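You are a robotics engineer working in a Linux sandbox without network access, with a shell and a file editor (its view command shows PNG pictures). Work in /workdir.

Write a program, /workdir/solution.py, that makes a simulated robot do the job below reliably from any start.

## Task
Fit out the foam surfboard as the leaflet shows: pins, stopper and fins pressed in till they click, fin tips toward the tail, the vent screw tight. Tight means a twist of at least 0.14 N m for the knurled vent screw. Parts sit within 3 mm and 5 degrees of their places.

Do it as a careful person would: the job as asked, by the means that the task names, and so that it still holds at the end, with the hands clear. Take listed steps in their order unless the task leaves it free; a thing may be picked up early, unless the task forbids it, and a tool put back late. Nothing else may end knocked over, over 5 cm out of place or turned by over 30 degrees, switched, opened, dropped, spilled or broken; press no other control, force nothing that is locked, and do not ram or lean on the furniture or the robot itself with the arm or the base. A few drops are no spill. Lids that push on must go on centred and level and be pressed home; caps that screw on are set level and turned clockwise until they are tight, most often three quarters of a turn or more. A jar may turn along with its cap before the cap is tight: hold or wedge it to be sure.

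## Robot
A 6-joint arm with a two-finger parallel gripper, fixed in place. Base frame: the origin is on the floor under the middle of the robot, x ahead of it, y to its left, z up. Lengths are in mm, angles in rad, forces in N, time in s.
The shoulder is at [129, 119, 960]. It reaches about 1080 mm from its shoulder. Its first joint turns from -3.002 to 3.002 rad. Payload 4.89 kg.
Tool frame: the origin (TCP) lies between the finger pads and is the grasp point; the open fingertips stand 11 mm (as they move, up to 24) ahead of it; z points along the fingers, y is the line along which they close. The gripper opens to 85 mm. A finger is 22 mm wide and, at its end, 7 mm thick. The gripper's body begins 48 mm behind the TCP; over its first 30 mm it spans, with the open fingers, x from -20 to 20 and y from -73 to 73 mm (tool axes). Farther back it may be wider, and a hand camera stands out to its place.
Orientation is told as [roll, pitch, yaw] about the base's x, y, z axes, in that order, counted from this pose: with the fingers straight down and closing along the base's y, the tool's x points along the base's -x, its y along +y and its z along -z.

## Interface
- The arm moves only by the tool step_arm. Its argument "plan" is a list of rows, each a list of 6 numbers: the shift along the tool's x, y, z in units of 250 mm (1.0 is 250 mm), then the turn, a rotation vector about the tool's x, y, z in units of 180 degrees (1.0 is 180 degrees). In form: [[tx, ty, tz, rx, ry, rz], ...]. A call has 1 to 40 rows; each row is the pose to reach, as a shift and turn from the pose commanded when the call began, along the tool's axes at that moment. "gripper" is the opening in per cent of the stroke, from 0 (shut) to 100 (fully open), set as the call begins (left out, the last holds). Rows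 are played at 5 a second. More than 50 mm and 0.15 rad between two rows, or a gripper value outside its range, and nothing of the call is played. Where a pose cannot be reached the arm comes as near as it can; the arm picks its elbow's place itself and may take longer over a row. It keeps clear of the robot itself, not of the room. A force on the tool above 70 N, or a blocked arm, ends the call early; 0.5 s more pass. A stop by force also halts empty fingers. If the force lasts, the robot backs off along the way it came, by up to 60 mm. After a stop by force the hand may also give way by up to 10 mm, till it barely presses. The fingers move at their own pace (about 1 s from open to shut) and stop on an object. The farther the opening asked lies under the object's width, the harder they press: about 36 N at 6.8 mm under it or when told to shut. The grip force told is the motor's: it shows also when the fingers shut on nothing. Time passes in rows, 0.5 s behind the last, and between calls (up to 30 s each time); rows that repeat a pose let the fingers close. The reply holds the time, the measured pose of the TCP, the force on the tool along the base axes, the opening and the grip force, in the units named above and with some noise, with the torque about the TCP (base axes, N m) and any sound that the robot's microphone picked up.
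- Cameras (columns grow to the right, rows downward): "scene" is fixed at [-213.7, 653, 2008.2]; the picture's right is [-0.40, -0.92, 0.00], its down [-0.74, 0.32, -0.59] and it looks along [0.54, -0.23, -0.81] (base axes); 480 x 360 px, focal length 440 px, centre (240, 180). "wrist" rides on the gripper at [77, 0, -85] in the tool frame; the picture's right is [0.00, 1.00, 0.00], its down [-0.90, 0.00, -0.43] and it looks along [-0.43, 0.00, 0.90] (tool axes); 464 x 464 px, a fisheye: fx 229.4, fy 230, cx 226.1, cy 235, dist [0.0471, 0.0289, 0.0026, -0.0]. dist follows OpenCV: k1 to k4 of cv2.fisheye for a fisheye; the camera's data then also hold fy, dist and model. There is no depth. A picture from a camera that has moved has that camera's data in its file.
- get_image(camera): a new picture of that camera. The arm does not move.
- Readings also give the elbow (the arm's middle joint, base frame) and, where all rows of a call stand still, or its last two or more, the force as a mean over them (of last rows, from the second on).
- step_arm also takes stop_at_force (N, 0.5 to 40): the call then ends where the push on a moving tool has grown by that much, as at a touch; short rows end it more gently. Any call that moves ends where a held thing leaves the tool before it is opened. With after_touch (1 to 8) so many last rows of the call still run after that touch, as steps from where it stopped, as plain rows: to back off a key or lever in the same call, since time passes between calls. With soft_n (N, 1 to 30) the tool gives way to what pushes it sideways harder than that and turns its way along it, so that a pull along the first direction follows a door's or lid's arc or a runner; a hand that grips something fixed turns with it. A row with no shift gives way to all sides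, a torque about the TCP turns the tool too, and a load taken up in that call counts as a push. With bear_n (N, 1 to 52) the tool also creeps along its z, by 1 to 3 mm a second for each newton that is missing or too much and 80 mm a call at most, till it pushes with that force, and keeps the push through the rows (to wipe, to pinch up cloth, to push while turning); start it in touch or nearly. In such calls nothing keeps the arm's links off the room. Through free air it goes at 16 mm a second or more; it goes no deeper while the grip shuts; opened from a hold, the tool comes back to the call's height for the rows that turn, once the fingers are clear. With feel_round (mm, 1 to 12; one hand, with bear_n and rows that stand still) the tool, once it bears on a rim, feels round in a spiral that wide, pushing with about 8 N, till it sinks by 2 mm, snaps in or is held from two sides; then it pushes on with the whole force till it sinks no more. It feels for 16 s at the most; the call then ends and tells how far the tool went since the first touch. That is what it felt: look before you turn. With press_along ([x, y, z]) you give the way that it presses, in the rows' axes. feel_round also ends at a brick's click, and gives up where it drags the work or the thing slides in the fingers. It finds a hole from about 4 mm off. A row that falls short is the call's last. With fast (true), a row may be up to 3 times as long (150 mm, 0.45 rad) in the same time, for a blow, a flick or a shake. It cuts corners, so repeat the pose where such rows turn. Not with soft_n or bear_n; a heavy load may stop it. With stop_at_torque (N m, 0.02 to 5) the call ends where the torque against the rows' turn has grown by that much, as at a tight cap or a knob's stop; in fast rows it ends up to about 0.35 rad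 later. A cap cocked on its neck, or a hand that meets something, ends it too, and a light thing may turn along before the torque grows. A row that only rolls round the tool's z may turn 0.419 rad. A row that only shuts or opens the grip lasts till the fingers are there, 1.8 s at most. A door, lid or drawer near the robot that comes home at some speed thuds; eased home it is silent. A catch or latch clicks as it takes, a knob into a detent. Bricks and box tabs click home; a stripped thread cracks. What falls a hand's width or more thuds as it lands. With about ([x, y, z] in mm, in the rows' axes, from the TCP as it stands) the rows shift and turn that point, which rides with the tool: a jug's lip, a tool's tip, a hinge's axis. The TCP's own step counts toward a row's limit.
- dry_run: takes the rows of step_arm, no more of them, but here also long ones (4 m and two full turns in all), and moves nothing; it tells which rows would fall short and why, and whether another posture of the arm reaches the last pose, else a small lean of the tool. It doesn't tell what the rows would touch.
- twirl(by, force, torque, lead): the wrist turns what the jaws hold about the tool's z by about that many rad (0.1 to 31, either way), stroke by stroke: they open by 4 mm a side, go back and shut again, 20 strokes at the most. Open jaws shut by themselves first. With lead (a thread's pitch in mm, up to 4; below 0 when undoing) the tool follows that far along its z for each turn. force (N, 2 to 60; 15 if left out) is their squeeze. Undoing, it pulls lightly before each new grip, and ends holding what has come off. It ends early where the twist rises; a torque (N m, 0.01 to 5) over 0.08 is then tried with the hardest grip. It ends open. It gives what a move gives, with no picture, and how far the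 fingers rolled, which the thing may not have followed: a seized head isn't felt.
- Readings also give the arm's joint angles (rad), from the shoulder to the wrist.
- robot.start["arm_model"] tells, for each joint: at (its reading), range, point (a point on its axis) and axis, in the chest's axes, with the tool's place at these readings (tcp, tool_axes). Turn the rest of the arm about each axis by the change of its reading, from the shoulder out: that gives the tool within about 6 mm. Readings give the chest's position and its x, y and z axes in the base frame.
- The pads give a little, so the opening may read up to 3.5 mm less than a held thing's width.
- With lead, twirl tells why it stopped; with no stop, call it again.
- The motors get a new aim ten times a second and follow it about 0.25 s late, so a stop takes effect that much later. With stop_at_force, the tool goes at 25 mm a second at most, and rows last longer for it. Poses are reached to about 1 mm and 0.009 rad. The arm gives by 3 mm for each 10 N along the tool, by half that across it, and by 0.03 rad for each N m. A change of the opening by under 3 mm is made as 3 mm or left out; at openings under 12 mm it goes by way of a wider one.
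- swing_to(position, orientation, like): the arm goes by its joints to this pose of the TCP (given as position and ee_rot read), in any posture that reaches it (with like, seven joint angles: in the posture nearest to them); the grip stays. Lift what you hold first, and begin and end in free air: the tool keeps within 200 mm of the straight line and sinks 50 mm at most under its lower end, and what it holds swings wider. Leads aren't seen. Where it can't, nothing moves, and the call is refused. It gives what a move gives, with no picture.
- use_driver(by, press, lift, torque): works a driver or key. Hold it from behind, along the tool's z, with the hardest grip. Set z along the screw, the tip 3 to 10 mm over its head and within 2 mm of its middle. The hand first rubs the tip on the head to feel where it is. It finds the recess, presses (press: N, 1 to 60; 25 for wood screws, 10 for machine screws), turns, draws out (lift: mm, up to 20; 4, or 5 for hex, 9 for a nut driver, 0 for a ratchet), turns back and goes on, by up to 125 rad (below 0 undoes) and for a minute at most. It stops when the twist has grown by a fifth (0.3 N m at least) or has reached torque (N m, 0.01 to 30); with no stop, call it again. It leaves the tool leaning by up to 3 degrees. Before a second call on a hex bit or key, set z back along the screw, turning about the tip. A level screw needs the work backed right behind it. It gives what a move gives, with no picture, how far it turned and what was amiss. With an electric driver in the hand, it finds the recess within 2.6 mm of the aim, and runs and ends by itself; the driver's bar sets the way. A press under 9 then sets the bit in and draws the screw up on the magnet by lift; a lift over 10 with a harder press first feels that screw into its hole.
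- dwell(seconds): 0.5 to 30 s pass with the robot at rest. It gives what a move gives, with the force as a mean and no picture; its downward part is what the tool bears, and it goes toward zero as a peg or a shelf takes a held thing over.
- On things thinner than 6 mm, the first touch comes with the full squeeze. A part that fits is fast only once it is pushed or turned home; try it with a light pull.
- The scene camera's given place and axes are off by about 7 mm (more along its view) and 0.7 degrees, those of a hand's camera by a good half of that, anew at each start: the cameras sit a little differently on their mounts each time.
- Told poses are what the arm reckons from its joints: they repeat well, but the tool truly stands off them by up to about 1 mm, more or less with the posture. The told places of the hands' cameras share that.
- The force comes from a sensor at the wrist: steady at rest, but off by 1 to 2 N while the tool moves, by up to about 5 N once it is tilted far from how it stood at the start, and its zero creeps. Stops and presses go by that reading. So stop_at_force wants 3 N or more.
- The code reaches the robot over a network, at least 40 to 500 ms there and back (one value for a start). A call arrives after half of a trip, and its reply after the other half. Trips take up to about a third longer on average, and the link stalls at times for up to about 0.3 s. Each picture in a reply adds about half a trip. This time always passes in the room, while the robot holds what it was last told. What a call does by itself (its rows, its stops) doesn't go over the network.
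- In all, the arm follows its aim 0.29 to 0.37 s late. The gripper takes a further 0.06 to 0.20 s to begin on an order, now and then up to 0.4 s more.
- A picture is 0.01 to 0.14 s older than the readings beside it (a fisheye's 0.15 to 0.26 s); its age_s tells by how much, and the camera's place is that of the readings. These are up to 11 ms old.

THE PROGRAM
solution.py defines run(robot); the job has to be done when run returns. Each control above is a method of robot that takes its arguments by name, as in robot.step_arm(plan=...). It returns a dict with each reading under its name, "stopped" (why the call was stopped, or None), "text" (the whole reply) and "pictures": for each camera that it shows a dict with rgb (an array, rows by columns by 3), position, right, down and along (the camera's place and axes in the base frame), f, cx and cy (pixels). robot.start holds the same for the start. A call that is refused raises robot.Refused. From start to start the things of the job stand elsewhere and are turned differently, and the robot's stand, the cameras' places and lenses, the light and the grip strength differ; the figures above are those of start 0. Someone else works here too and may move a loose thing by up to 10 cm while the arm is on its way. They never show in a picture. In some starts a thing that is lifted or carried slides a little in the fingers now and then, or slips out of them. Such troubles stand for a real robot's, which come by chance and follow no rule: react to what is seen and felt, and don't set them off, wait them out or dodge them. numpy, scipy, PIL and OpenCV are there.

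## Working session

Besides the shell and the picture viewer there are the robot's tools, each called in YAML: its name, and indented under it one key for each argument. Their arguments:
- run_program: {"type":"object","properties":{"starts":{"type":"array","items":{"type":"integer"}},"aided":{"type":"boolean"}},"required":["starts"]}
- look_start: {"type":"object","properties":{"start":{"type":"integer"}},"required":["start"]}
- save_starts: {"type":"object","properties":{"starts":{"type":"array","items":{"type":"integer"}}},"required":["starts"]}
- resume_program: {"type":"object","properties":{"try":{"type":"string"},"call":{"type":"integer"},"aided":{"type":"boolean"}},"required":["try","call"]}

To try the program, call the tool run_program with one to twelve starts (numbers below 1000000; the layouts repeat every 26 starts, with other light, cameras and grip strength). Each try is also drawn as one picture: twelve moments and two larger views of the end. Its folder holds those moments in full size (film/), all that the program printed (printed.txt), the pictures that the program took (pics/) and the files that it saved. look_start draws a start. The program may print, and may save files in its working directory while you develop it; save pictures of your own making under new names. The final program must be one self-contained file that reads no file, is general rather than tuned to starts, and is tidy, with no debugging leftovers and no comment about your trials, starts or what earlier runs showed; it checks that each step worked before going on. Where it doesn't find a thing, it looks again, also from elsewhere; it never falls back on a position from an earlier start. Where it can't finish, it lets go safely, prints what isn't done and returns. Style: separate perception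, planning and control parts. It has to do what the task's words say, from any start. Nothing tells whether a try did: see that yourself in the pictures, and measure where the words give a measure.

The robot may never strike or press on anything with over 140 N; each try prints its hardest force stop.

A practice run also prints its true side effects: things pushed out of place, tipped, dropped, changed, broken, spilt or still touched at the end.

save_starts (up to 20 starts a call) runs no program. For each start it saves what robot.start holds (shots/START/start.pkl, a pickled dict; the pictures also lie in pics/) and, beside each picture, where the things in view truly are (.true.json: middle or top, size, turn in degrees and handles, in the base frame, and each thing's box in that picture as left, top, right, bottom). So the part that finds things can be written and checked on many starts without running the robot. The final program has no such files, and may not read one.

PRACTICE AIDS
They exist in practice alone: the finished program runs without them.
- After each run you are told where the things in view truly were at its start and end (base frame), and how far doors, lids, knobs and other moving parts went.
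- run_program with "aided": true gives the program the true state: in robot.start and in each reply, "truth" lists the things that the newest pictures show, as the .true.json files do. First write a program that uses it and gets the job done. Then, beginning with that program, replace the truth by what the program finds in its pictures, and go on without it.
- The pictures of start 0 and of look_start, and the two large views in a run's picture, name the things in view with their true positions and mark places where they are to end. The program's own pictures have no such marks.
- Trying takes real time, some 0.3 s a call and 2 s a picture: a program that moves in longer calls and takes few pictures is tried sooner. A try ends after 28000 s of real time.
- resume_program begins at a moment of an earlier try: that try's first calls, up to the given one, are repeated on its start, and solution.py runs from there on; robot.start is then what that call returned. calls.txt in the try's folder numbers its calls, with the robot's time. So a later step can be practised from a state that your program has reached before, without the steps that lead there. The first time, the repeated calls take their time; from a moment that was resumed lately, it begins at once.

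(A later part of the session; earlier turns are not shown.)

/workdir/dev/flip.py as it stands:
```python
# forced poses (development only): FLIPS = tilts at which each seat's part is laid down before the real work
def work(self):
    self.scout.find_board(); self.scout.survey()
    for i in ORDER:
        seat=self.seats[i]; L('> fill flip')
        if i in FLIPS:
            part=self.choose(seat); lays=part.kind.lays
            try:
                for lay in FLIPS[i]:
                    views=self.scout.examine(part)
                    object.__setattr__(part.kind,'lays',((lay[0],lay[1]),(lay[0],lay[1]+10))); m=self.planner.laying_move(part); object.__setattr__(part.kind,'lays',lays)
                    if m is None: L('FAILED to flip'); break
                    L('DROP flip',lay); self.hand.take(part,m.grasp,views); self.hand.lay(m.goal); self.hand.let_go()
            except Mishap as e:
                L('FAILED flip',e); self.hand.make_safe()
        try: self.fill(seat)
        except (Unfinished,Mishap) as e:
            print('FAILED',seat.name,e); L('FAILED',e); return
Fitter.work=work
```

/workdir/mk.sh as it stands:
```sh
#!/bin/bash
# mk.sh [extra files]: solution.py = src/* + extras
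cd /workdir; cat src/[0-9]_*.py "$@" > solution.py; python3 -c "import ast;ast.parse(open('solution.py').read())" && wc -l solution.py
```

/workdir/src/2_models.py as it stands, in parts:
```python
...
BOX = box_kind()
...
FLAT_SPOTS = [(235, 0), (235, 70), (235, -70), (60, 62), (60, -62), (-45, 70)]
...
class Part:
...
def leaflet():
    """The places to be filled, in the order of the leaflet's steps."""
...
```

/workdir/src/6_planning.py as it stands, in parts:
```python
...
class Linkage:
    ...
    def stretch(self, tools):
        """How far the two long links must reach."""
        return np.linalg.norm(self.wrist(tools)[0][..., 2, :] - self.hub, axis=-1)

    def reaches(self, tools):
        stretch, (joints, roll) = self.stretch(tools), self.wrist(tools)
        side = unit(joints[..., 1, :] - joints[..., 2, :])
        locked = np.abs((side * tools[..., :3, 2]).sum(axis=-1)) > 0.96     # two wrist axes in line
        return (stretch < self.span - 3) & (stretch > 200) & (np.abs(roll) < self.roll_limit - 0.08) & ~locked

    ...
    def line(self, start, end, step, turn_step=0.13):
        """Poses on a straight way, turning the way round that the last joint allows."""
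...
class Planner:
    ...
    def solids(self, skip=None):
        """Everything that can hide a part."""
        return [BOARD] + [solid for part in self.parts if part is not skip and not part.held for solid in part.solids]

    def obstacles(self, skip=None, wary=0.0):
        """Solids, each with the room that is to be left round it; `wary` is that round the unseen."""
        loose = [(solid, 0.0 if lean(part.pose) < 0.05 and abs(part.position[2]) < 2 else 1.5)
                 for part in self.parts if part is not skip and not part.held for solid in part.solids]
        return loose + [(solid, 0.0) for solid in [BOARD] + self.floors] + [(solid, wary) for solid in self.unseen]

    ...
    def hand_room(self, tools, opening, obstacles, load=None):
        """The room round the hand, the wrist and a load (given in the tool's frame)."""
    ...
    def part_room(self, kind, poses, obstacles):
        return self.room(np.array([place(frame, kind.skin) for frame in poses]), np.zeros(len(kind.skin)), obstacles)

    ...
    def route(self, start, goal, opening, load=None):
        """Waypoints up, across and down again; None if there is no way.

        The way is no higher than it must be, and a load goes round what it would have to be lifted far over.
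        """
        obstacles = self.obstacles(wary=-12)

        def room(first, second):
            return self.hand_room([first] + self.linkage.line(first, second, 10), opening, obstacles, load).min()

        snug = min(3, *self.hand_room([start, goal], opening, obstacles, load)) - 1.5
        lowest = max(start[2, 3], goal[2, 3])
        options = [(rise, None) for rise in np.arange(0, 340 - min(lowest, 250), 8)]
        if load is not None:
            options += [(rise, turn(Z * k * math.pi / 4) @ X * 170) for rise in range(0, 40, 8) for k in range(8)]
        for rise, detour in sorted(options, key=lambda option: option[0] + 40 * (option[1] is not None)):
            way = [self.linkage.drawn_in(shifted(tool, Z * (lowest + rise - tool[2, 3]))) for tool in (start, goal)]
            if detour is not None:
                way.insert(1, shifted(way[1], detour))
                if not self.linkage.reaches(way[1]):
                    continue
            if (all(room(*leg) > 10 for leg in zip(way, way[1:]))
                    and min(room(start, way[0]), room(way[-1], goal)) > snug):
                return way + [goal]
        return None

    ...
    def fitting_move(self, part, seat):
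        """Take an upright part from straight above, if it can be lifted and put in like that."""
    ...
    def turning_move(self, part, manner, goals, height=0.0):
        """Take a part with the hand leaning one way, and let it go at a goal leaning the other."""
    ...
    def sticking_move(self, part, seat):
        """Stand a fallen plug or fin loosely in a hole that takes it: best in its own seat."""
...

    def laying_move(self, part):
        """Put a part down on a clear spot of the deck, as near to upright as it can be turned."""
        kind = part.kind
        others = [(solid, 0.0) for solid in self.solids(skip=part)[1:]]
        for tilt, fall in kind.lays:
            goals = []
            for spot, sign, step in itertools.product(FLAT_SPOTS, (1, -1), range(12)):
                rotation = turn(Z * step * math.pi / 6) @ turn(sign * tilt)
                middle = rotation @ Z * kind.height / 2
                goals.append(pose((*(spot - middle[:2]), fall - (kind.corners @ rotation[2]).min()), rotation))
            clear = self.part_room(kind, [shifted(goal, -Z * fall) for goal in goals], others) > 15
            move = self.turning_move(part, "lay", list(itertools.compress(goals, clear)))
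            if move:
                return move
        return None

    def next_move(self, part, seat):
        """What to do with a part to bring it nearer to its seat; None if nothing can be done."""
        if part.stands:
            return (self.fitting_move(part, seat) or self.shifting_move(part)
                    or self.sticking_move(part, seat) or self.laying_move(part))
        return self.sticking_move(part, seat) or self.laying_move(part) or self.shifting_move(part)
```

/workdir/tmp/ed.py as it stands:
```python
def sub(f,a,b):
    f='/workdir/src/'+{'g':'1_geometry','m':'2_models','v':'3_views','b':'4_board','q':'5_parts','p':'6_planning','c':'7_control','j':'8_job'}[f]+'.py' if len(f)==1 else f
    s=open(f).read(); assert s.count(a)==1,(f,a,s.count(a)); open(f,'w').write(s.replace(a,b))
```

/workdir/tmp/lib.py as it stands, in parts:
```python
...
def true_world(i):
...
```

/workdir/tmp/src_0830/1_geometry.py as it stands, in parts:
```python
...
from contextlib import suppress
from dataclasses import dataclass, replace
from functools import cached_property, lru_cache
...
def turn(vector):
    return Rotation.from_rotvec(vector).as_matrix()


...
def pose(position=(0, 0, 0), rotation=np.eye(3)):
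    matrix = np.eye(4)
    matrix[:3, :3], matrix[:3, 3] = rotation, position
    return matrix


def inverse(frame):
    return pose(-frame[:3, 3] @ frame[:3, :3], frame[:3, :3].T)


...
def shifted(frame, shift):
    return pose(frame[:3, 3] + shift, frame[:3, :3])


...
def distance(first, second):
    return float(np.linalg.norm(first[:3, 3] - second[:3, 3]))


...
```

```bash
cd /workdir/tmp; python3 - <<'E'
from ed import sub
s=open('/workdir/src/6_planning.py').read()
a=s.index('    def laying_move('); b=s.index('    def next_move(')
s=s[:a]+'''    def lay_goals(self, part, tilt, fall):
        """Poses at a given tilt over clear spots of the deck, other than the one that the part is in."""
        kind, goals = part.kind, []
        for spot, sign, step in itertools.product(FLAT_SPOTS, (1, -1), range(12)):
            rotation = turn(Z * step * math.pi / 6) @ turn(sign * tilt)
            middle = rotation @ Z * kind.height / 2
            goals.append(pose((*(spot - middle[:2]), fall - (kind.corners @ rotation[2]).min()), rotation))
        others = [(solid, 0.0) for solid in self.solids(skip=part)[1:]]
        rooms = self.part_room(kind, [shifted(goal, -Z * fall) for goal in goals], others)
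        return [goal for goal, room in zip(goals, rooms)
                if room > 15 and (distance(goal, part.pose) > 25 or goal[:3, 2] @ part.pose[:3, 2] < 0.95)]

    def could_stick(self, part, frame, seat):
        """Whether a part could be stood in a hole if it lay at the given pose."""
        laid, ahead = replace(part, pose=frame), copy(self)
        ahead.parts = [laid if other is part else other for other in self.parts]
        return ahead.sticking_move(laid, seat) is not None

    def laying_move(self, part, seat):
        """Put a part down on the deck, as near to upright as it can be turned."""
        for rank, (tilt, fall) in enumerate(part.kind.lays):
            goals = self.lay_goals(part, tilt, fall)
            for _ in range(12):
                move = self.turning_move(part, "lay", goals)
                if move is None:
                    break
                if part.kind is BOX or rank > 0 or self.could_stick(part, move.goal, seat):
                    return move
                goals = [goal for goal in goals if goal is not move.goal]
        return None

'''+s[b:]
s=s.replace("self.laying_move(part)","self.laying_move(part, seat)")
open('/workdir/src/6_planning.py','w').write(s)
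sub('g','from dataclasses import','from copy import copy\nfrom dataclasses import')
sub('p','''            options += [(rise, turn(Z * k * math.pi / 4) @ X * 170) for rise in range(0, 40, 8) for k in range(8)]
''','''            detours = [turn(Z * k * math.pi / 6) @ X * radius for radius in (170, 300) for k in range(12)]
            options += itertools.product(range(0, 40, 8), sorted(detours, key=lambda detour: -detour[0]))
''')
sub('p','''        The way is no higher than it must be, and a load goes round what it would have to be lifted far over.
''','''        The way is no higher than it must be. A load goes round what it would have to be lifted far over,
        if possible on the side away from the bench's edge.
''')
E
sed -i 's/laying_move(part)/laying_move(part,seat)/' ../dev/flip.py
cat > a18.py <<'E'
from lib import *
for lay in (0,2,4,6,10,14,17):
  row=[]
  for step in (11,12,13):
    pl=true_world(lay); seats=leaflet()
    for i,seat in enumerate(seats[:step+1]):
        c=[p for p in pl.parts if p.kind is seat.kind and p not in [s.part for s in seats]]
        p=min(c,key=lambda p:distance(p.pose,seat.pose))
        if i<step: p.pose=seat.pose; seat.part=p
    m=pl.fitting_move(p,seat); p.held=True; load_=Part(p.kind,inverse(m.grasp.hold),held=True); t=time.time()
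    r=pl.route(shifted(m.grasp.tool,Z*21),shifted(m.goal@m.grasp.hold,Z*37),7,load_)
    row.append(([w[:3,3].round().astype(int).tolist() for w in r[:-1]],round(time.time()-t,1)))
  print(lay,row[2],len(row[0][0]),len(row[1][0]))
E
python3 a18.py; time python3 mc.py "[11,12,13]" "range(100,130)"
```

```text
0 ([[140, 380, 101], [0, 300, 101], [0, 0, 101]], 0.2) 2 2
2 ([[140, 380, 101], [0, 300, 101], [0, 0, 101]], 0.2) 2 2
4 ([[140, 380, 101], [0, 300, 101], [0, 0, 101]], 0.3) 2 2
6 ([[140, 380, 101], [0, 300, 101], [0, 0, 101]], 0.3) 2 2
10 ([[140, 380, 101], [0, 300, 101], [0, 0, 101]], 0.3) 2 2
14 ([[140, 380, 101], [0, 300, 101], [0, 0, 101]], 0.2) 2 2
17 ([[140, 380, 101], [0, 300, 101], [0, 0, 101]], 0.3) 2 2
100 L19 centre fin [26, 116, -86] lean89 ax103 False NONE 2s
118 L10 centre fin [-19, 97, -86] lean89 ax91 False NONE 2s
127 L13 right fin [88, -129, -86] lean89 ax-110 False NONE 2s
good 27 of 30
real	0m36.360s
user	0m58.990s
sys	0m0.236s
```

```bash
cd /workdir/tmp; sed -i 's/for radius in (170, 300) for/for radius in (170, 325) for/' ../src/6_planning.py; python3 a18.py
```

```text
0 ([[140, 380, 101], [0, 325, 101], [0, 0, 101]], 0.2) 2 2
2 ([[140, 380, 101], [0, 325, 101], [0, 0, 101]], 0.2) 2 2
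4 ([[140, 380, 101], [0, 325, 101], [0, 0, 101]], 0.3) 2 2
6 ([[140, 380, 101], [0, 325, 101], [0, 0, 101]], 0.3) 2 2
10 ([[140, 380, 101], [0, 325, 101], [0, 0, 101]], 0.3) 2 2
14 ([[140, 380, 101], [0, 325, 101], [0, 0, 101]], 0.2) 2 2
17 ([[140, 380, 101], [0, 325, 101], [0, 0, 101]], 0.3) 2 2
```

```bash
cd /workdir/tmp; cat >> a18.py <<'E'
  if lay in (0,10):
    for d in ((325,0),(300,40),(280,160),(260,100),(250,122)):
        w=shifted(r[-2],(*d,0)); print('  ',d,pl.linkage.reaches(w),round(pl.linkage.span-pl.linkage.stretch(w)),[round(pl.hand_room([a]+pl.linkage.line(a,b,10),7,pl.obstacles(wary=-12),load_).min(),1) for a,b in ((r[0],w),(w,r[-2]))])
E
python3 a18.py | grep "^  "
```

```text
   (325, 0) False -76 [np.float64(20.0), np.float64(7.5)]
   (300, 40) False -49 [np.float64(20.0), np.float64(7.5)]
   (280, 160) False -31 [np.float64(20.0), np.float64(3.5)]
   (260, 100) False -9 [np.float64(16.6), np.float64(7.5)]
   (250, 122) False 0 [np.float64(16.4), np.float64(7.5)]
   (325, 0) True 32 [np.float64(20.0), np.float64(7.5)]
   (300, 40) True 61 [np.float64(20.0), np.float64(7.5)]
   (280, 160) True 85 [np.float64(20.0), np.float64(3.5)]
   (260, 100) True 104 [np.float64(16.6), np.float64(7.5)]
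   (250, 122) True 114 [np.float64(16.4), np.float64(7.5)]
```

```bash
cd /workdir/tmp; python3 - <<'E'
from ed import sub
sub('p','''            detours = [turn(Z * k * math.pi / 6) @ X * radius for radius in (170, 325) for k in range(12)]
            options += itertools.product(range(0, 40, 8), sorted(detours, key=lambda detour: -detour[0]))
''','''            options += [(rise, turn(Z * k * math.pi / 4) @ X * 250) for rise in range(0, 40, 8) for k in range(8)]
''')
sub('p','''        The way is no higher than it must be. A load goes round what it would have to be lifted far over,
        if possible on the side away from the bench's edge.
''','''        The way is no higher than it must be, and a load goes round what it would have to be lifted far over.
''')
E
python3 a18.py | grep -v "^  "; cd ..; cp -r src tmp/src_1000; ./mk.sh dev/log.py dev/t1.py
```

```text
0 ([[140, 380, 101], [0, 250, 101], [0, 0, 101]], 0.1) 2 2
2 ([[140, 380, 101], [0, 250, 101], [0, 0, 101]], 0.1) 2 2
4 ([[140, 380, 101], [0, 250, 101], [0, 0, 101]], 0.1) 2 2
6 ([[140, 380, 101], [0, 250, 101], [0, 0, 101]], 0.1) 2 2
10 ([[140, 380, 101], [0, 250, 101], [0, 0, 101]], 0.1) 2 2
14 ([[140, 380, 101], [0, 250, 101], [0, 0, 101]], 0.1) 2 2
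17 ([[140, 380, 101], [0, 250, 101], [0, 0, 101]], 0.1) 2 2
2003 solution.py
```

run_program:
  starts: [200,201,202,203,204,205]

```text
start 200: the program ran to its end; ended at 955 s after 567 calls; force stops 0; side effects: none; picture: runs/039_start200/film.png
truly, at the start (base frame, mm): fin box middle [425.0, 511.0, 752.0], turned -39.0 degrees; fin box middle [318.0, 590.0, 752.0], turned -43.0 degrees; fin box middle [264.0, 675.0, 752.0], turned -54.0 degrees; push pin middle [733.0, 174.0, 765.0], turned -45.0 degrees; push pin middle [775.0, 132.0, 765.0], turned -45.0 degrees; push pin middle [768.0, 209.0, 765.0], turned -45.0 degrees; push pin middle [810.0, 167.0, 765.0], turned -45.0 degrees; push pin middle [803.0, 245.0, 765.0], turned -45.0 degrees; push pin middle [846.0, 202.0, 765.0], turned -45.0 degrees; knurled vent screw middle [842.0, 284.0, 769.0], turned -45.0 degrees; leash stopper middle [885.0, 241.0, 768.0], turned -45.0 degrees; centre fin middle [404.0, 757.0, 810.0], turned -45.0 degrees; side fin middle [446.0, 715.0, 805.0], turned -45.0 degrees; side fin middle [489.0, 672.0, 805.0], turned -45.0 degrees
truly, at the end (base frame, mm): fin box middle [752.0, 395.0, 826.0], turned -45.0 degrees; fin box middle [581.0, 397.0, 826.0], turned -45.0 degrees; fin box middle [579.0, 568.0, 826.0], turned -45.0 degrees; push pin middle [535.0, 351.0, 835.0], turned -45.0 degrees; push pin middle [797.0, 441.0, 835.0], turned -45.0 degrees; push pin middle [534.0, 523.0, 835.0], turned -45.0 degrees; push pin middle [706.0, 350.0, 835.0], turned -46.0 degrees; push pin middle [626.0, 442.0, 835.0], turned -45.0 degrees; push pin middle [624.0, 613.0, 835.0], turned -45.0 degrees; knurled vent screw middle [690.0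, 506.0, 831.0], turned -44.0 degrees; leash stopper middle [609.0, 312.0, 830.0], turned -45.0 degrees; centre fin middle [573.0, 390.0, 886.0], turned -45.0 degrees; side fin middle [572.0, 561.0, 881.0], turned -45.0 degrees; side fin middle [745.0, 388.0, 881.0], turned -45.0 degrees
The board is fitted out.

start 201: the program ran to its end; ended at 951 s after 575 calls; force stops 0; side effects: none; picture: runs/039_start201/film.png
truly, at the start (base frame, mm): fin box middle [717.0, 72.0, 752.0], turned -101.0 degrees; fin box middle [667.0, 142.0, 752.0], turned -93.0 degrees; fin box middle [645.0, 243.0, 752.0], turned -91.0 degrees; push pin middle [641.0, -395.0, 765.0], turned -90.0 degrees; push pin middle [641.0, -455.0, 765.0], turned -90.0 degrees; push pin middle [691.0, -395.0, 765.0], turned -90.0 degrees; push pin middle [691.0, -455.0, 765.0], turned -90.0 degrees; push pin middle [741.0, -395.0, 765.0], turned -90.0 degrees; push pin middle [741.0, -455.0, 765.0], turned -90.0 degrees; knurled vent screw middle [796.0, -395.0, 769.0], turned -90.0 degrees; leash stopper middle [796.0, -455.0, 768.0], turned -90.0 degrees; centre fin middle [821.0, 250.0, 810.0], turned -90.0 degrees; side fin middle [821.0, 190.0, 805.0], turned -90.0 degrees; side fin middle [821.0, 130.0, 805.0], turned -90.0 degrees
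truly, at the end (base frame, mm): fin box middle [811.0, -252.0, 826.0], turned -90.0 degrees; fin box middle [691.0, -130.0, 826.0], turned -90.0 degrees; fin box middle [811.0, -8.0, 826.0], turned -90.0 degrees; push pin middle [627.0, -130.0, 835.0], turned -90.0 degrees; push pin middle [875.0, -252.0, 835.0], turned -90.0 degrees; push pin middle [747.0, -8.0, 835.0], turned -90.0 degrees; push pin middle [747.0, -252.0, 835.0], turned -90.0 degrees; push pin middle [755.0, -130.0, 835.0], turned -90.0 degrees; push pin middle [875.0, -8.0, 835.0], turned -90.0 degrees; knurled vent screw middle [846.0, -130.0, 831.0], turned -83.0 degrees; leash stopper middle [651.0, -210.0, 830.0], turned -90.0 degrees; centre fin middle [681.0, -130.0, 886.0], turned -90.0 degrees; side fin middle [801.0, -8.0, 881.0], turned -90.0 degrees; side fin middle [801.0, -252.0, 881.0], turned -90.0 degrees
The board is fitted out.

start 202: the program ran to its end; ended at 1076 s after 544 calls; force stops 0; side effects: none; picture: runs/039_start202/film.png
truly, at the start (base frame, mm): fin box middle [398.0, 519.0, 752.0], turned -51.0 degrees; fin box middle [343.0, 596.0, 752.0], turned -54.0 degrees; fin box middle [283.0, 651.0, 752.0], turned -52.0 degrees; push pin middle [733.0, 174.0, 765.0], turned -45.0 degrees; push pin middle [775.0, 132.0, 765.0], turned -45.0 degrees; push pin middle [768.0, 209.0, 765.0], turned -45.0 degrees; push pin middle [810.0, 167.0, 765.0], turned -45.0 degrees; push pin middle [803.0, 245.0, 765.0], turned -45.0 degrees; push pin middle [846.0, 202.0, 765.0], turned -45.0 degrees; knurled vent screw middle [842.0, 284.0, 769.0], turned -45.0 degrees; leash stopper middle [885.0, 241.0, 768.0], turned -45.0 degrees; centre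 fin middle [404.0, 757.0, 810.0], turned -45.0 degrees; side fin middle [446.0, 715.0, 805.0], turned -45.0 degrees; side fin middle [489.0, 672.0, 805.0], turned -45.0 degrees
truly, at the end (base frame, mm): fin box middle [580.0, 397.0, 826.0], turned -45.0 degrees; fin box middle [579.0, 567.0, 826.0], turned -45.0 degrees; fin box middle [752.0, 395.0, 826.0], turned -45.0 degrees; push pin middle [535.0, 351.0, 835.0], turned -45.0 degrees; push pin middle [797.0, 441.0, 835.0], turned -45.0 degrees; push pin middle [534.0, 523.0, 835.0], turned -44.0 degrees; push pin middle [706.0, 350.0, 835.0], turned -45.0 degrees; push pin middle [626.0, 442.0, 835.0], turned -45.0 degrees; push pin middle [624.0, 613.0, 835.0], turned -45.0 degrees; knurled vent screw middle [690.0, 506.0, 831.0], turned -41.0 degrees; leash stopper middle [609.0, 312.0, 830.0], turned -45.0 degrees; centre fin middle [573.0, 390.0, 886.0], turned -45.0 degrees; side fin middle [572.0, 561.0, 881.0], turned -45.0 degrees; side fin middle [745.0, 388.0, 881.0], turned -45.0 degrees
The board is fitted out.

start 203: the program ran to its end; ended at 923 s after 545 calls; force stops 0; side effects: none; picture: runs/039_start203/film.png
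truly, at the start (base frame, mm): fin box middle [382.0, 524.0, 752.0], turned -46.0 degrees; fin box middle [337.0, 590.0, 752.0], turned -35.0 degrees; fin box middle [281.0, 641.0, 752.0], turned -44.0 degrees; push pin middle [733.0, 174.0, 765.0], turned -45.0 degrees; push pin middle [775.0, 132.0, 765.0], turned -45.0 degrees; push pin middle [768.0, 209.0, 765.0], turned -45.0 degrees; push pin middle [810.0, 167.0, 765.0], turned -45.0 degrees; push pin middle [803.0, 245.0, 765.0], turned -45.0 degrees; push pin middle [846.0, 202.0, 765.0], turned -45.0 degrees; knurled vent screw middle [842.0, 284.0, 769.0], turned -45.0 degrees; leash stopper middle [885.0, 241.0, 768.0], turned -45.0 degrees; centre fin middle [404.0, 757.0, 810.0], turned -45.0 degrees; side fin middle [446.0, 715.0, 805.0], turned -45.0 degrees; side fin middle [489.0, 672.0, 805.0], turned -45.0 degrees
truly, at the end (base frame, mm): fin box middle [581.0, 397.0, 826.0], turned -45.0 degrees; fin box middle [579.0, 568.0, 826.0], turned -45.0 degrees; fin box middle [752.0, 395.0, 826.0], turned -45.0 degrees; push pin middle [535.0, 351.0, 835.0], turned -45.0 degrees; push pin middle [797.0, 441.0, 835.0], turned -45.0 degrees; push pin middle [534.0, 523.0, 835.0], turned -45.0 degrees; push pin middle [706.0, 350.0, 835.0], turned -45.0 degrees; push pin middle [626.0, 442.0, 835.0], turned -71.0 degrees; push pin middle [624.0, 613.0, 835.0], turned -45.0 degrees; knurled vent screw middle [690.0, 506.0, 831.0], turned -45.0 degrees; leash stopper middle [609.0, 312.0, 830.0], turned -45.0 degrees; centre fin middle [574.0, 390.0, 886.0], turned -45.0 degrees; side fin middle [572.0, 561.0, 881.0], turned -45.0 degrees; side fin middle [745.0, 388.0, 881.0], turned -45.0 degrees
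The board is fitted out.

start 204: the program ran to its end; ended at 948 s after 550 calls; force stops 0; side effects: none; picture: runs/039_start204/film.png
truly, at the start (base frame, mm): fin box middle [378.0, 530.0, 752.0], turned -43.0 degrees; fin box middle [333.0, 572.0, 752.0], turned -46.0 degrees; fin box middle [265.0, 647.0, 752.0], turned -61.0 degrees; push pin middle [732.0, 174.0, 765.0], turned -45.0 degrees; push pin middle [775.0, 132.0, 765.0], turned -45.0 degrees; push pin middle [768.0, 210.0, 765.0], turned -45.0 degrees; push pin middle [810.0, 167.0, 765.0], turned -45.0 degrees; push pin middle [803.0, 245.0, 765.0], turned -45.0 degrees; push pin middle [846.0, 203.0, 765.0], turned -45.0 degrees; knurled vent screw middle [842.0, 284.0, 769.0], turned -45.0 degrees; leash stopper middle [884.0, 241.0, 768.0], turned -45.0 degrees; centre fin middle [403.0, 757.0, 810.0], turned -45.0 degrees; side fin middle [446.0, 715.0, 805.0], turned -45.0 degrees; side fin middle [488.0, 673.0, 805.0], turned -45.0 degrees
truly, at the end (base frame, mm): fin box middle [581.0, 397.0, 826.0], turned -45.0 degrees; fin box middle [579.0, 568.0, 826.0], turned -45.0 degrees; fin box middle [752.0, 396.0, 826.0], turned -45.0 degrees; push pin middle [535.0, 352.0, 835.0], turned -45.0 degrees; push pin middle [797.0, 441.0, 835.0], turned -46.0 degrees; push pin middle [534.0, 523.0, 835.0], turned -45.0 degrees; push pin middle [706.0, 350.0, 835.0], turned -45.0 degrees; push pin middle [626.0, 442.0, 835.0], turned -44.0 degrees; push pin middle [624.0, 613.0, 835.0], turned -45.0 degrees; knurled vent screw middle [690.0, 507.0, 831.0], turned -44.0 degrees; leash stopper middle [609.0, 312.0, 830.0], turned -45.0 degrees; centre fin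 middle [573.0, 390.0, 886.0], turned -45.0 degrees; side fin middle [572.0, 561.0, 881.0], turned -45.0 degrees; side fin middle [744.0, 388.0, 881.0], turned -45.0 degrees
The board is fitted out.

start 205: the program ran to its end; ended at 920 s after 564 calls; force stops 0; side effects: none; picture: runs/039_start205/film.png
truly, at the start (base frame, mm): fin box middle [410.0, 520.0, 752.0], turned -40.0 degrees; fin box middle [369.0, 575.0, 752.0], turned -47.0 degrees; fin box middle [265.0, 663.0, 752.0], turned -54.0 degrees; push pin middle [732.0, 174.0, 765.0], turned -45.0 degrees; push pin middle [775.0, 132.0, 765.0], turned -45.0 degrees; push pin middle [768.0, 210.0, 765.0], turned -45.0 degrees; push pin middle [810.0, 167.0, 765.0], turned -45.0 degrees; push pin middle [803.0, 245.0, 765.0], turned -45.0 degrees; knurled vent screw middle [842.0, 284.0, 769.0], turned -45.0 degrees; leash stopper middle [884.0, 241.0, 768.0], turned -45.0 degrees; centre fin middle [403.0, 757.0, 810.0], turned -45.0 degrees; side fin middle [446.0, 715.0, 805.0], turned -45.0 degrees; side fin middle [488.0, 673.0, 805.0], turned -45.0 degrees
truly, at the end (base frame, mm): fin box middle [751.0, 396.0, 826.0], turned -45.0 degrees; fin box middle [580.0, 397.0, 826.0], turned -45.0 degrees; fin box middle [579.0, 568.0, 826.0], turned -45.0 degrees; push pin middle [535.0, 352.0, 835.0], turned -45.0 degrees; push pin middle [797.0, 441.0, 835.0], turned -45.0 degrees; push pin middle [534.0, 523.0, 835.0], turned -45.0 degrees; push pin middle [706.0, 350.0, 835.0], turned -45.0 degrees; push pin middle [626.0, 442.0, 835.0], turned -45.0 degrees; push pin middle [624.0, 613.0, 835.0], turned -44.0 degrees; knurled vent screw middle [690.0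, 507.0, 831.0], turned -40.0 degrees; leash stopper middle [609.0, 312.0, 830.0], turned -45.0 degrees; centre fin middle [573.0, 390.0, 886.0], turned -44.0 degrees; side fin middle [572.0, 561.0, 881.0], turned -45.0 degrees; side fin middle [744.0, 389.0, 881.0], turned -45.0 degrees
The board is fitted out.
```

```bash
cd /workdir && ls && cat mk.sh && wc -l src/*.py && awk 'length>120{print FILENAME": "FNR": "length}' src/*.py
```

```text
dev
mk.sh
pics
runs
shots
solution.py
src
start0
tmp
#!/bin/bash
# mk.sh [extra files]: solution.py = src/* + extras
cd /workdir; cat src/[0-9]_*.py "$@" > solution.py; python3 -c "import ast;ast.parse(open('solution.py').read())" && wc -l solution.py
  174 src/1_geometry.py
  216 src/2_models.py
  121 src/3_views.py
  134 src/4_board.py
  237 src/5_parts.py
  449 src/6_planning.py
  364 src/7_control.py
  228 src/8_job.py
 1923 total
```

```bash
cd /workdir && ls src && cat src/0_*.py src/1_*.py src/2_*.py
```

```text
1_geometry.py
2_models.py
3_views.py
4_board.py
5_parts.py
6_planning.py
7_control.py
8_job.py
"""Fit out a foam surfboard as its leaflet shows.

The order is: three fin boxes, six pins, the vent screw, the leash stopper,
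two side fins, the centre fin. Everything is found with the wrist camera.

Lengths are in mm, angles in rad and poses are 4 x 4 matrices. Once the board
is found, all poses are in the board's frame: the origin lies on the deck in
the middle of the centre pocket, x points to the nose and z up.
"""
import itertools
import math
from collections import Counter
from contextlib import suppress
from copy import copy
from dataclasses import dataclass, replace
from functools import cached_property, lru_cache

import cv2
import numpy as np
from scipy import ndimage
from scipy.optimize import least_squares, minimize
from scipy.spatial import ConvexHull
from scipy.spatial.transform import Rotation

# =============================================================================
# Geometry
# =============================================================================

X, Y, Z = np.eye(3)
DOWN = np.diag([-1.0, 1.0, -1.0])


def unit(vectors):
    return vectors / (np.linalg.norm(vectors, axis=-1, keepdims=True) + 1e-12)


def turn(vector):
    return Rotation.from_rotvec(vector).as_matrix()


def turn_vector(rotation):
    return Rotation.from_matrix(rotation).as_rotvec()


def wrap(angle):
    return (angle + math.pi) % (2 * math.pi) - math.pi


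def pose(position=(0, 0, 0), rotation=np.eye(3)):
    matrix = np.eye(4)
    matrix[:3, :3], matrix[:3, 3] = rotation, position
    return matrix


def inverse(frame):
    return pose(-frame[:3, 3] @ frame[:3, :3], frame[:3, :3].T)


def place(frame, points):
    return points @ frame[:3, :3].T + frame[:3, 3]


def shifted(frame, shift):
    return pose(frame[:3, 3] + shift, frame[:3, :3])


def nudged(frame, change):
    """The frame after a shift and a turn along its own axes."""
    return frame @ pose(change[:3], turn(change[3:]))


def distance(first, second):
    return float(np.linalg.norm(first[:3, 3] - second[:3, 3]))


def lean(frame):
    """The angle between a frame's z and the vertical."""
    return math.acos(np.clip(frame[2, 2], -1, 1))


def heading(frame):
    return math.atan2(frame[1, 0] - frame[0, 1], frame[0, 0] + frame[1, 1])


def swing(start, end):
    """The smallest rotation that takes one direction into another."""
    axis = np.cross(start, end)
    return turn(unit(axis) * math.atan2(np.linalg.norm(axis), start @ end))


class Solid:
    """A convex body, known by its corners and by the planes of its faces."""

    def __init__(self, corners, planes=None):
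        self.corners = np.asarray(corners, float)
        if planes is None:
            planes = np.unique(ConvexHull(self.corners).equations.round(5), axis=0)
        self.planes = planes

    def placed(self, frame):
        return Solid(place(frame, self.corners), self.planes @ inverse(frame))

    @cached_property
    def bounds(self):
        return self.corners.min(axis=0), self.corners.max(axis=0)

    def gap(self, points):
        """How far points lie outside it, at the least; negative inside."""
        return (points @ self.planes[:, :3].T + self.planes[:, 3]).max(axis=-1)

    def entry(self, eye, rays, margin=0.0):
        """Where rays from an eye enter it, in ray lengths; infinite for a miss."""
        height = self.planes[:, :3] @ eye + self.planes[:, 3] - margin
        slope = rays @ self.planes[:, :3].T
        slope = np.where(np.abs(slope) < 1e-9, 1e-9, slope)
        crossing = -height / slope
        enter = np.where(slope < 0, crossing, 0).max(axis=-1)
        leave = np.where(slope > 0, crossing, np.inf).min(axis=-1)
        return np.where(enter < leave, enter, np.inf)

    def outline(self, eye, spacing):
        """Points on its silhouette, `spacing` rad apart, and the way out at each."""
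        rays = self.corners - eye
        axis = unit(unit(rays).mean(axis=0))
        flat = rays @ swing(Z, axis)[:, :2] / np.maximum(rays @ axis, 1e-3)[:, None]
        ring = rays[cv2.convexHull(flat.astype(np.float32), returnPoints=False).ravel()]
        sides = np.roll(ring, -1, axis=0) - ring
        spans = np.linalg.norm(np.roll(unit(ring), -1, axis=0) - unit(ring), axis=1)
        ends = np.cumsum(spans)
        count = max(8, int(ends[-1] / spacing))
        marks = (np.arange(count) + 0.5) * ends[-1] / count
        index = np.searchsorted(ends, marks)
        share = 1 - (ends[index] - marks) / spans[index]
        points = ring[index] + sides[index] * share[:, None]
        return points + eye, unit(np.cross(sides[index], points))


def block(low, high):
    return Solid(list(itertools.product(*zip(low, high))))


def prism(outline, bottom, top):
    return Solid([(x, y, z) for x, y in outline for z in (bottom, top)])


def lathe(profile, sides=24):
    """A round body about z from its (radius, height) pairs."""
    angles = np.arange(sides) * 2 * math.pi / sides
    return Solid([(r * math.cos(a), r * math.sin(a), z) for r, z in profile for a in angles])


def lattice(low, high, step):
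    """Evenly spaced points that fill a box, as an array of x by y by z by 3."""
    axes = [np.linspace(a, b, max(1, round((b - a) / step) + 1)) for a, b in zip(low, high)]
    return np.stack(np.meshgrid(*axes, indexing="ij"), axis=-1)


def gap_to(solids, points):
    return np.min([solid.gap(points) for solid in solids], axis=0)


def skin(solids, step):
    """Points that cover the faces of some solids, about `step` apart."""
    points = []
    for solid in solids:
        for a, b, c in solid.corners[ConvexHull(solid.corners).simplices]:
            count = math.ceil(2 * max(np.linalg.norm(side) for side in (b - a, c - a, c - b)) / step)
            points += [a + (i * (b - a) + j * (c - a)) / count
                       for i in range(count + 1) for j in range(count + 1 - i)]
    points = np.array(points)
    _, kept = np.unique(np.rint(points / step), axis=0, return_index=True)
    return np.vstack([points[kept]] + [solid.corners for solid in solids])


# =============================================================================
# Models: the hand, the parts and the board
# =============================================================================

CAMERA = np.array([77.0, 0.0, -85.0])
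FULL_OPENING = 85.0
FLANGE = 8.0


def fingertip(opening):
    """How far the fingertips stand ahead of the TCP: the fingers swing on links."""
    return math.sqrt(57.5 ** 2 - (opening / 2 - 5.7) ** 2) - 33


def hand_solids(opening):
    """The fingers, their links and the gripper's body, in the tool's frame."""
    y, z = opening / 2, fingertip(opening)
    knuckle = 61 + 8 * math.sin(opening / FULL_OPENING * math.pi / 2)
    back = -68 - opening / 4
    links = [
        (11.0, [(y, z), (y + 7, z), (y + 14, z - 38), (y, z - 38)]),
        (11.0, [(y + 6, z - 36), (y + 14, z - 36), (y + 33, z - 48), (y + 33, z - 57), (y + 6, z - 52)]),
        (19.5, [(y + 5, z - 46), (y + 18, z - 44), (19, -88), (4, -84)]),
        (12.0, [(y + 33, z - 48), (y + 20, z - 50), (30, -98), (knuckle, back - 12), (knuckle + 4, back)]),
    ]
    solids = [Solid([(x, side * a, b) for x in (-half, half) for a, b in shape])
              for half, shape in links for side in (-1, 1)]
    palm = [(x, a, -54) for x in (-20, 20) for a in (-22, 22)]
    body = lathe([(39, -72), (39, -150)], sides=12)
    return solids + [Solid(np.vstack([palm, body.corners]))]


@lru_cache(maxsize=None)
def hand_balls(opening):
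    """The hand with its camera and mounting as balls: their centres and radii."""
    points = skin(hand_solids(opening), 8)
    balls = [(*CAMERA + (4, 0, -9), 27), (55, 0, -112, 18), (0, 0, -165, 46), (0, 0, -200, 48)]
    balls = np.vstack([np.column_stack([points, np.zeros(len(points))]), balls])
    return balls[:, :3], balls[:, 3]


@dataclass(frozen=True)
class Grip:
    """Where the pads can meet a part: the point between them and the line along which they close."""
    point: tuple
    axis: tuple
    width: float
    cost: float = 0.0
    loose: bool = False     # the part may swing round as the pads close
    thin: bool = False      # sharp edges, which hold only with the fingers square to the part's face


@dataclass(frozen=True, eq=False)
class Kind:
    """A sort of part. Its origin is the middle of the face that it is seated on."""
    name: str
    form: str       # "box", "plug" (a round head on a shank) or "fin"
    colour: str
    solids: tuple
    height: float   # above its origin
    depth: float    # below its origin
    tips: float     # the height of the fingertips when it is held for fitting
    grips: tuple    # the one for fitting first
    rests: tuple    # the tilts that it can lie at, as rotation vectors; upright first
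    lays: tuple     # the tilts and heights to let it go at on the deck; the most upright first
    symmetry: int   # how many turns about its z leave it as it was

    @property
    def width(self):
        return self.grips[0].width

    @cached_property
    def corners(self):
        return np.vstack([solid.corners for solid in self.solids])

    @cached_property
    def skin(self):
        return skin(self.solids, 6)

    def alike(self, frame):
        """All the poses that look like this one."""
        return [frame @ pose(rotation=turn(Z * 2 * math.pi * k / self.symmetry)) for k in range(self.symmetry)]


def box_kind():
    outline = [(a * x, b * y) for x, y in ((78, 8), (69, 17)) for a in (-1, 1) for b in (-1, 1)]
    solids = (prism(outline, 0, FLANGE), block((-50, -11, -16), (50, 11, 0)))
    grips = [Grip((x, 0, 4), (0, 1, 0), 34, abs(x) / 100) for x in (0, -20, 20, -40, 40, -58, 58)]
    grips += [Grip((x, 0, -12), (0, 1, 0), 22, 0.5 + abs(x) / 100) for x in (0, -35, 35)]
    grips += [Grip((x, 8, -4), (0, 0, 1), 24, 0.5 + abs(x) / 100) for x in (0, -35, 35)]
    grips += [Grip((x, 10, 4), (0, 0, 1), FLANGE, 1.0) for x in (-65, 65)]
    return Kind("fin box", "box", "black", solids, height=FLANGE, depth=16, tips=-4, grips=tuple(grips),
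                rests=(0 * X, 1.22 * X, -1.22 * X, math.pi * X), symmetry=2,
                lays=((0 * X, 1), (0.35 * X, 0), (0.48 * X, 0), (1.22 * X, 1), (0.8 * Y, 1), (1.1 * Y, 1),
                      (math.pi * X, 1)))


def plug_kind(name, colour, head, height, shank, depth):
    solids = (lathe([(head / 2, 0), (head / 2, height - 1), (head / 2 - 1, height)]),
              lathe([(shank / 2, 0), (shank / 2, 2 - depth), (shank / 2 - 1.2, -depth)], sides=12))
    leaning = math.atan2(depth, (head - shank) / 2 + 1.2)
    grips = [Grip((0, 0, height / 2), (0, 1, 0), head)]
    for angle in np.array([4, 3, -3, 1, -1, 2, -2]) * math.pi / 8:
        axis = np.array([0, math.cos(angle), math.sin(angle)])
        spread = np.vstack([solid.corners for solid in solids[:1 + (abs(angle) > 1)]]) @ axis
        middle = (spread.max() + spread.min()) / 2 / axis[2]
        grips.append(Grip((0, 0, middle), tuple(axis), np.ptp(spread), len(grips) / 5, loose=True))
    return Kind(name, "plug", colour, solids, height, depth, tips=1.5, grips=tuple(grips),
                rests=(0 * Y, leaning * Y, math.pi / 2 * Y, math.pi * Y), symmetry=24,
                lays=((math.pi / 2 * Y, 1), (math.pi * Y, 1)))


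def fin_kind(name, colour, height):
    """A swept blade on a tab; each section is (share of the height, rear edge, front edge)."""
    sections = [(0, -46.4, 49), (0.17, -40.5, 42.4), (0.32, -39.3, 33), (0.48, -41.9, 22.2),
                (0.67, -50.4, 4.2), (0.82, -61.3, -17.7), (0.94, -69, -42.2), (0.995, -66.5, -57.5)]

    def blade(first, last):
        return Solid([(x, side * y, share * height)
                      for share, rear, front in sections[first:last + 1] for side in (-1, 1)
                      for x, y in ((rear, 0.6), ((rear + 2 * front) / 3, 3.5 - share), (front, 1.2))])

    solids = [blade(*span) for span in ((0, 1), (1, 2), (2, 3), (3, 4), (4, 7))]
    solids.append(block((-38.5, -3.2, -15), (38.5, 3.2, 0)))
    grips = [Grip((0, 0, 48), (0, 1, 0), 7)]
    for (low, rear, _), (high, _, front) in (sections[3:5], sections[2:4]):
        span = np.array([front - rear, 0, (high - low) * height])
        middle = (rear, 0, low * height) + span / 2
        grips.append(Grip(tuple(middle), tuple(unit(span)), np.linalg.norm(span) + 7, 0.5, thin=True))
    return Kind(name, "fin", colour, tuple(solids), height, depth=15, tips=32, grips=tuple(grips),
                rests=(0 * X, math.pi / 2 * X, -math.pi / 2 * X, 0.25 * Y, -0.25 * Y), symmetry=1,
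                lays=((math.pi / 2 * X, 2),))


BOX = box_kind()
PIN = plug_kind("pin", "red", 18, 13, 6, 20)
VENT = plug_kind("vent screw", "brass", 27.5, 14, 10, 12)
STOPPER = plug_kind("leash stopper", "green", 30, 14, 12, 14)
SIDE_FIN = fin_kind("side fin", "teal", 100)
CENTRE_FIN = fin_kind("centre fin", "orange", 110)

POCKETS = {"centre": (0, 0), "left": (120, 122), "right": (120, -122)}
HOLES = {f"{name} {end}": (x + offset, y) for name, (x, y) in POCKETS.items()
         for end, offset in (("rear", -64), ("front", 64))}
VENT_RING, LEASH_RING = (155, 0), (-40, -80)
OPENINGS = [*POCKETS.values(), *HOLES.values(), VENT_RING, LEASH_RING]
CIRCLES = [(*hole, 3.5) for hole in HOLES.values()] + [(*VENT_RING, 16), (*LEASH_RING, 17)]
FLAT_SPOTS = [(235, 0), (235, 70), (235, -70), (60, 62), (60, -62), (-45, 70)]
DECK = [(-105, 100), (-93, 117), (-50, 135), (0, 151), (50, 166), (100, 178), (150, 188),
        (200, 196), (250, 202), (380, 211), (700, 211)]
BOARD = Solid([(x - (bulge if x < 0 else 0), side * (y + bulge), z) for x, y in DECK
               for side in (-1, 1) for bulge, z in ((0, 0), (6, -12), (6, -32), (-6, -60))])


@dataclass(eq=False)
class Part:
    kind: Kind
    pose: np.ndarray
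    held: bool = False
    home: np.ndarray = None     # where it stood in its holder

    @property
    def stands(self):
        return lean(self.pose) < 0.36

    @property
    def may_be_sunk(self):
        """Whether what lies below its origin may be hidden in a holder."""
        return not self.held and self.stands

    @property
    def position(self):
        return self.pose[:3, 3]

    @property
    def middle(self):
        return place(self.pose, Z * self.kind.height / 2)

    @property
    def exposed(self):
        """Points of its skin that cannot lie in a holder."""
        points = self.kind.skin
        return place(self.pose, points[points[:, 2] >= 0] if self.may_be_sunk else points)

    @property
    def solids(self):
        return [solid.placed(self.pose) for solid in self.kind.solids]


@dataclass(eq=False)
class Seat:
    name: str
    kind: Kind
    pose: np.ndarray
    part: Part = None   # set once the part is fast

    def holds(self, part):
        """Whether a part stands in this seat's opening, however deep."""
        x, y, z = part.position - self.pose[:3, 3]
        aligned = any(abs(wrap(heading(frame))) < 0.15 for frame in part.kind.alike(part.pose))
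        return (part.kind is self.kind and aligned and lean(part.pose) < (0.04 if self.kind.form == "fin" else 0.15)
                and math.hypot(x, y) < 3 and -4 < z < self.kind.depth - 4)


def leaflet():
    """The places to be filled, in the order of the leaflet's steps."""
    def seat(name, kind, spot, height):
        return Seat(name, kind, pose((*spot, height)))

    return ([seat(f"{name} fin box", BOX, spot, 0) for name, spot in POCKETS.items()]
            + [seat(f"{name} pin", PIN, spot, FLANGE) for name, spot in HOLES.items()]
            + [seat("vent screw", VENT, VENT_RING, 0), seat("leash stopper", STOPPER, LEASH_RING, 0)]
            + [seat(f"{name} fin", SIDE_FIN, POCKETS[name], FLANGE) for name in ("right", "left")]
            + [seat("centre fin", CENTRE_FIN, POCKETS["centre"], FLANGE)])

cat: 'src/0_*.py': No such file or directory
```

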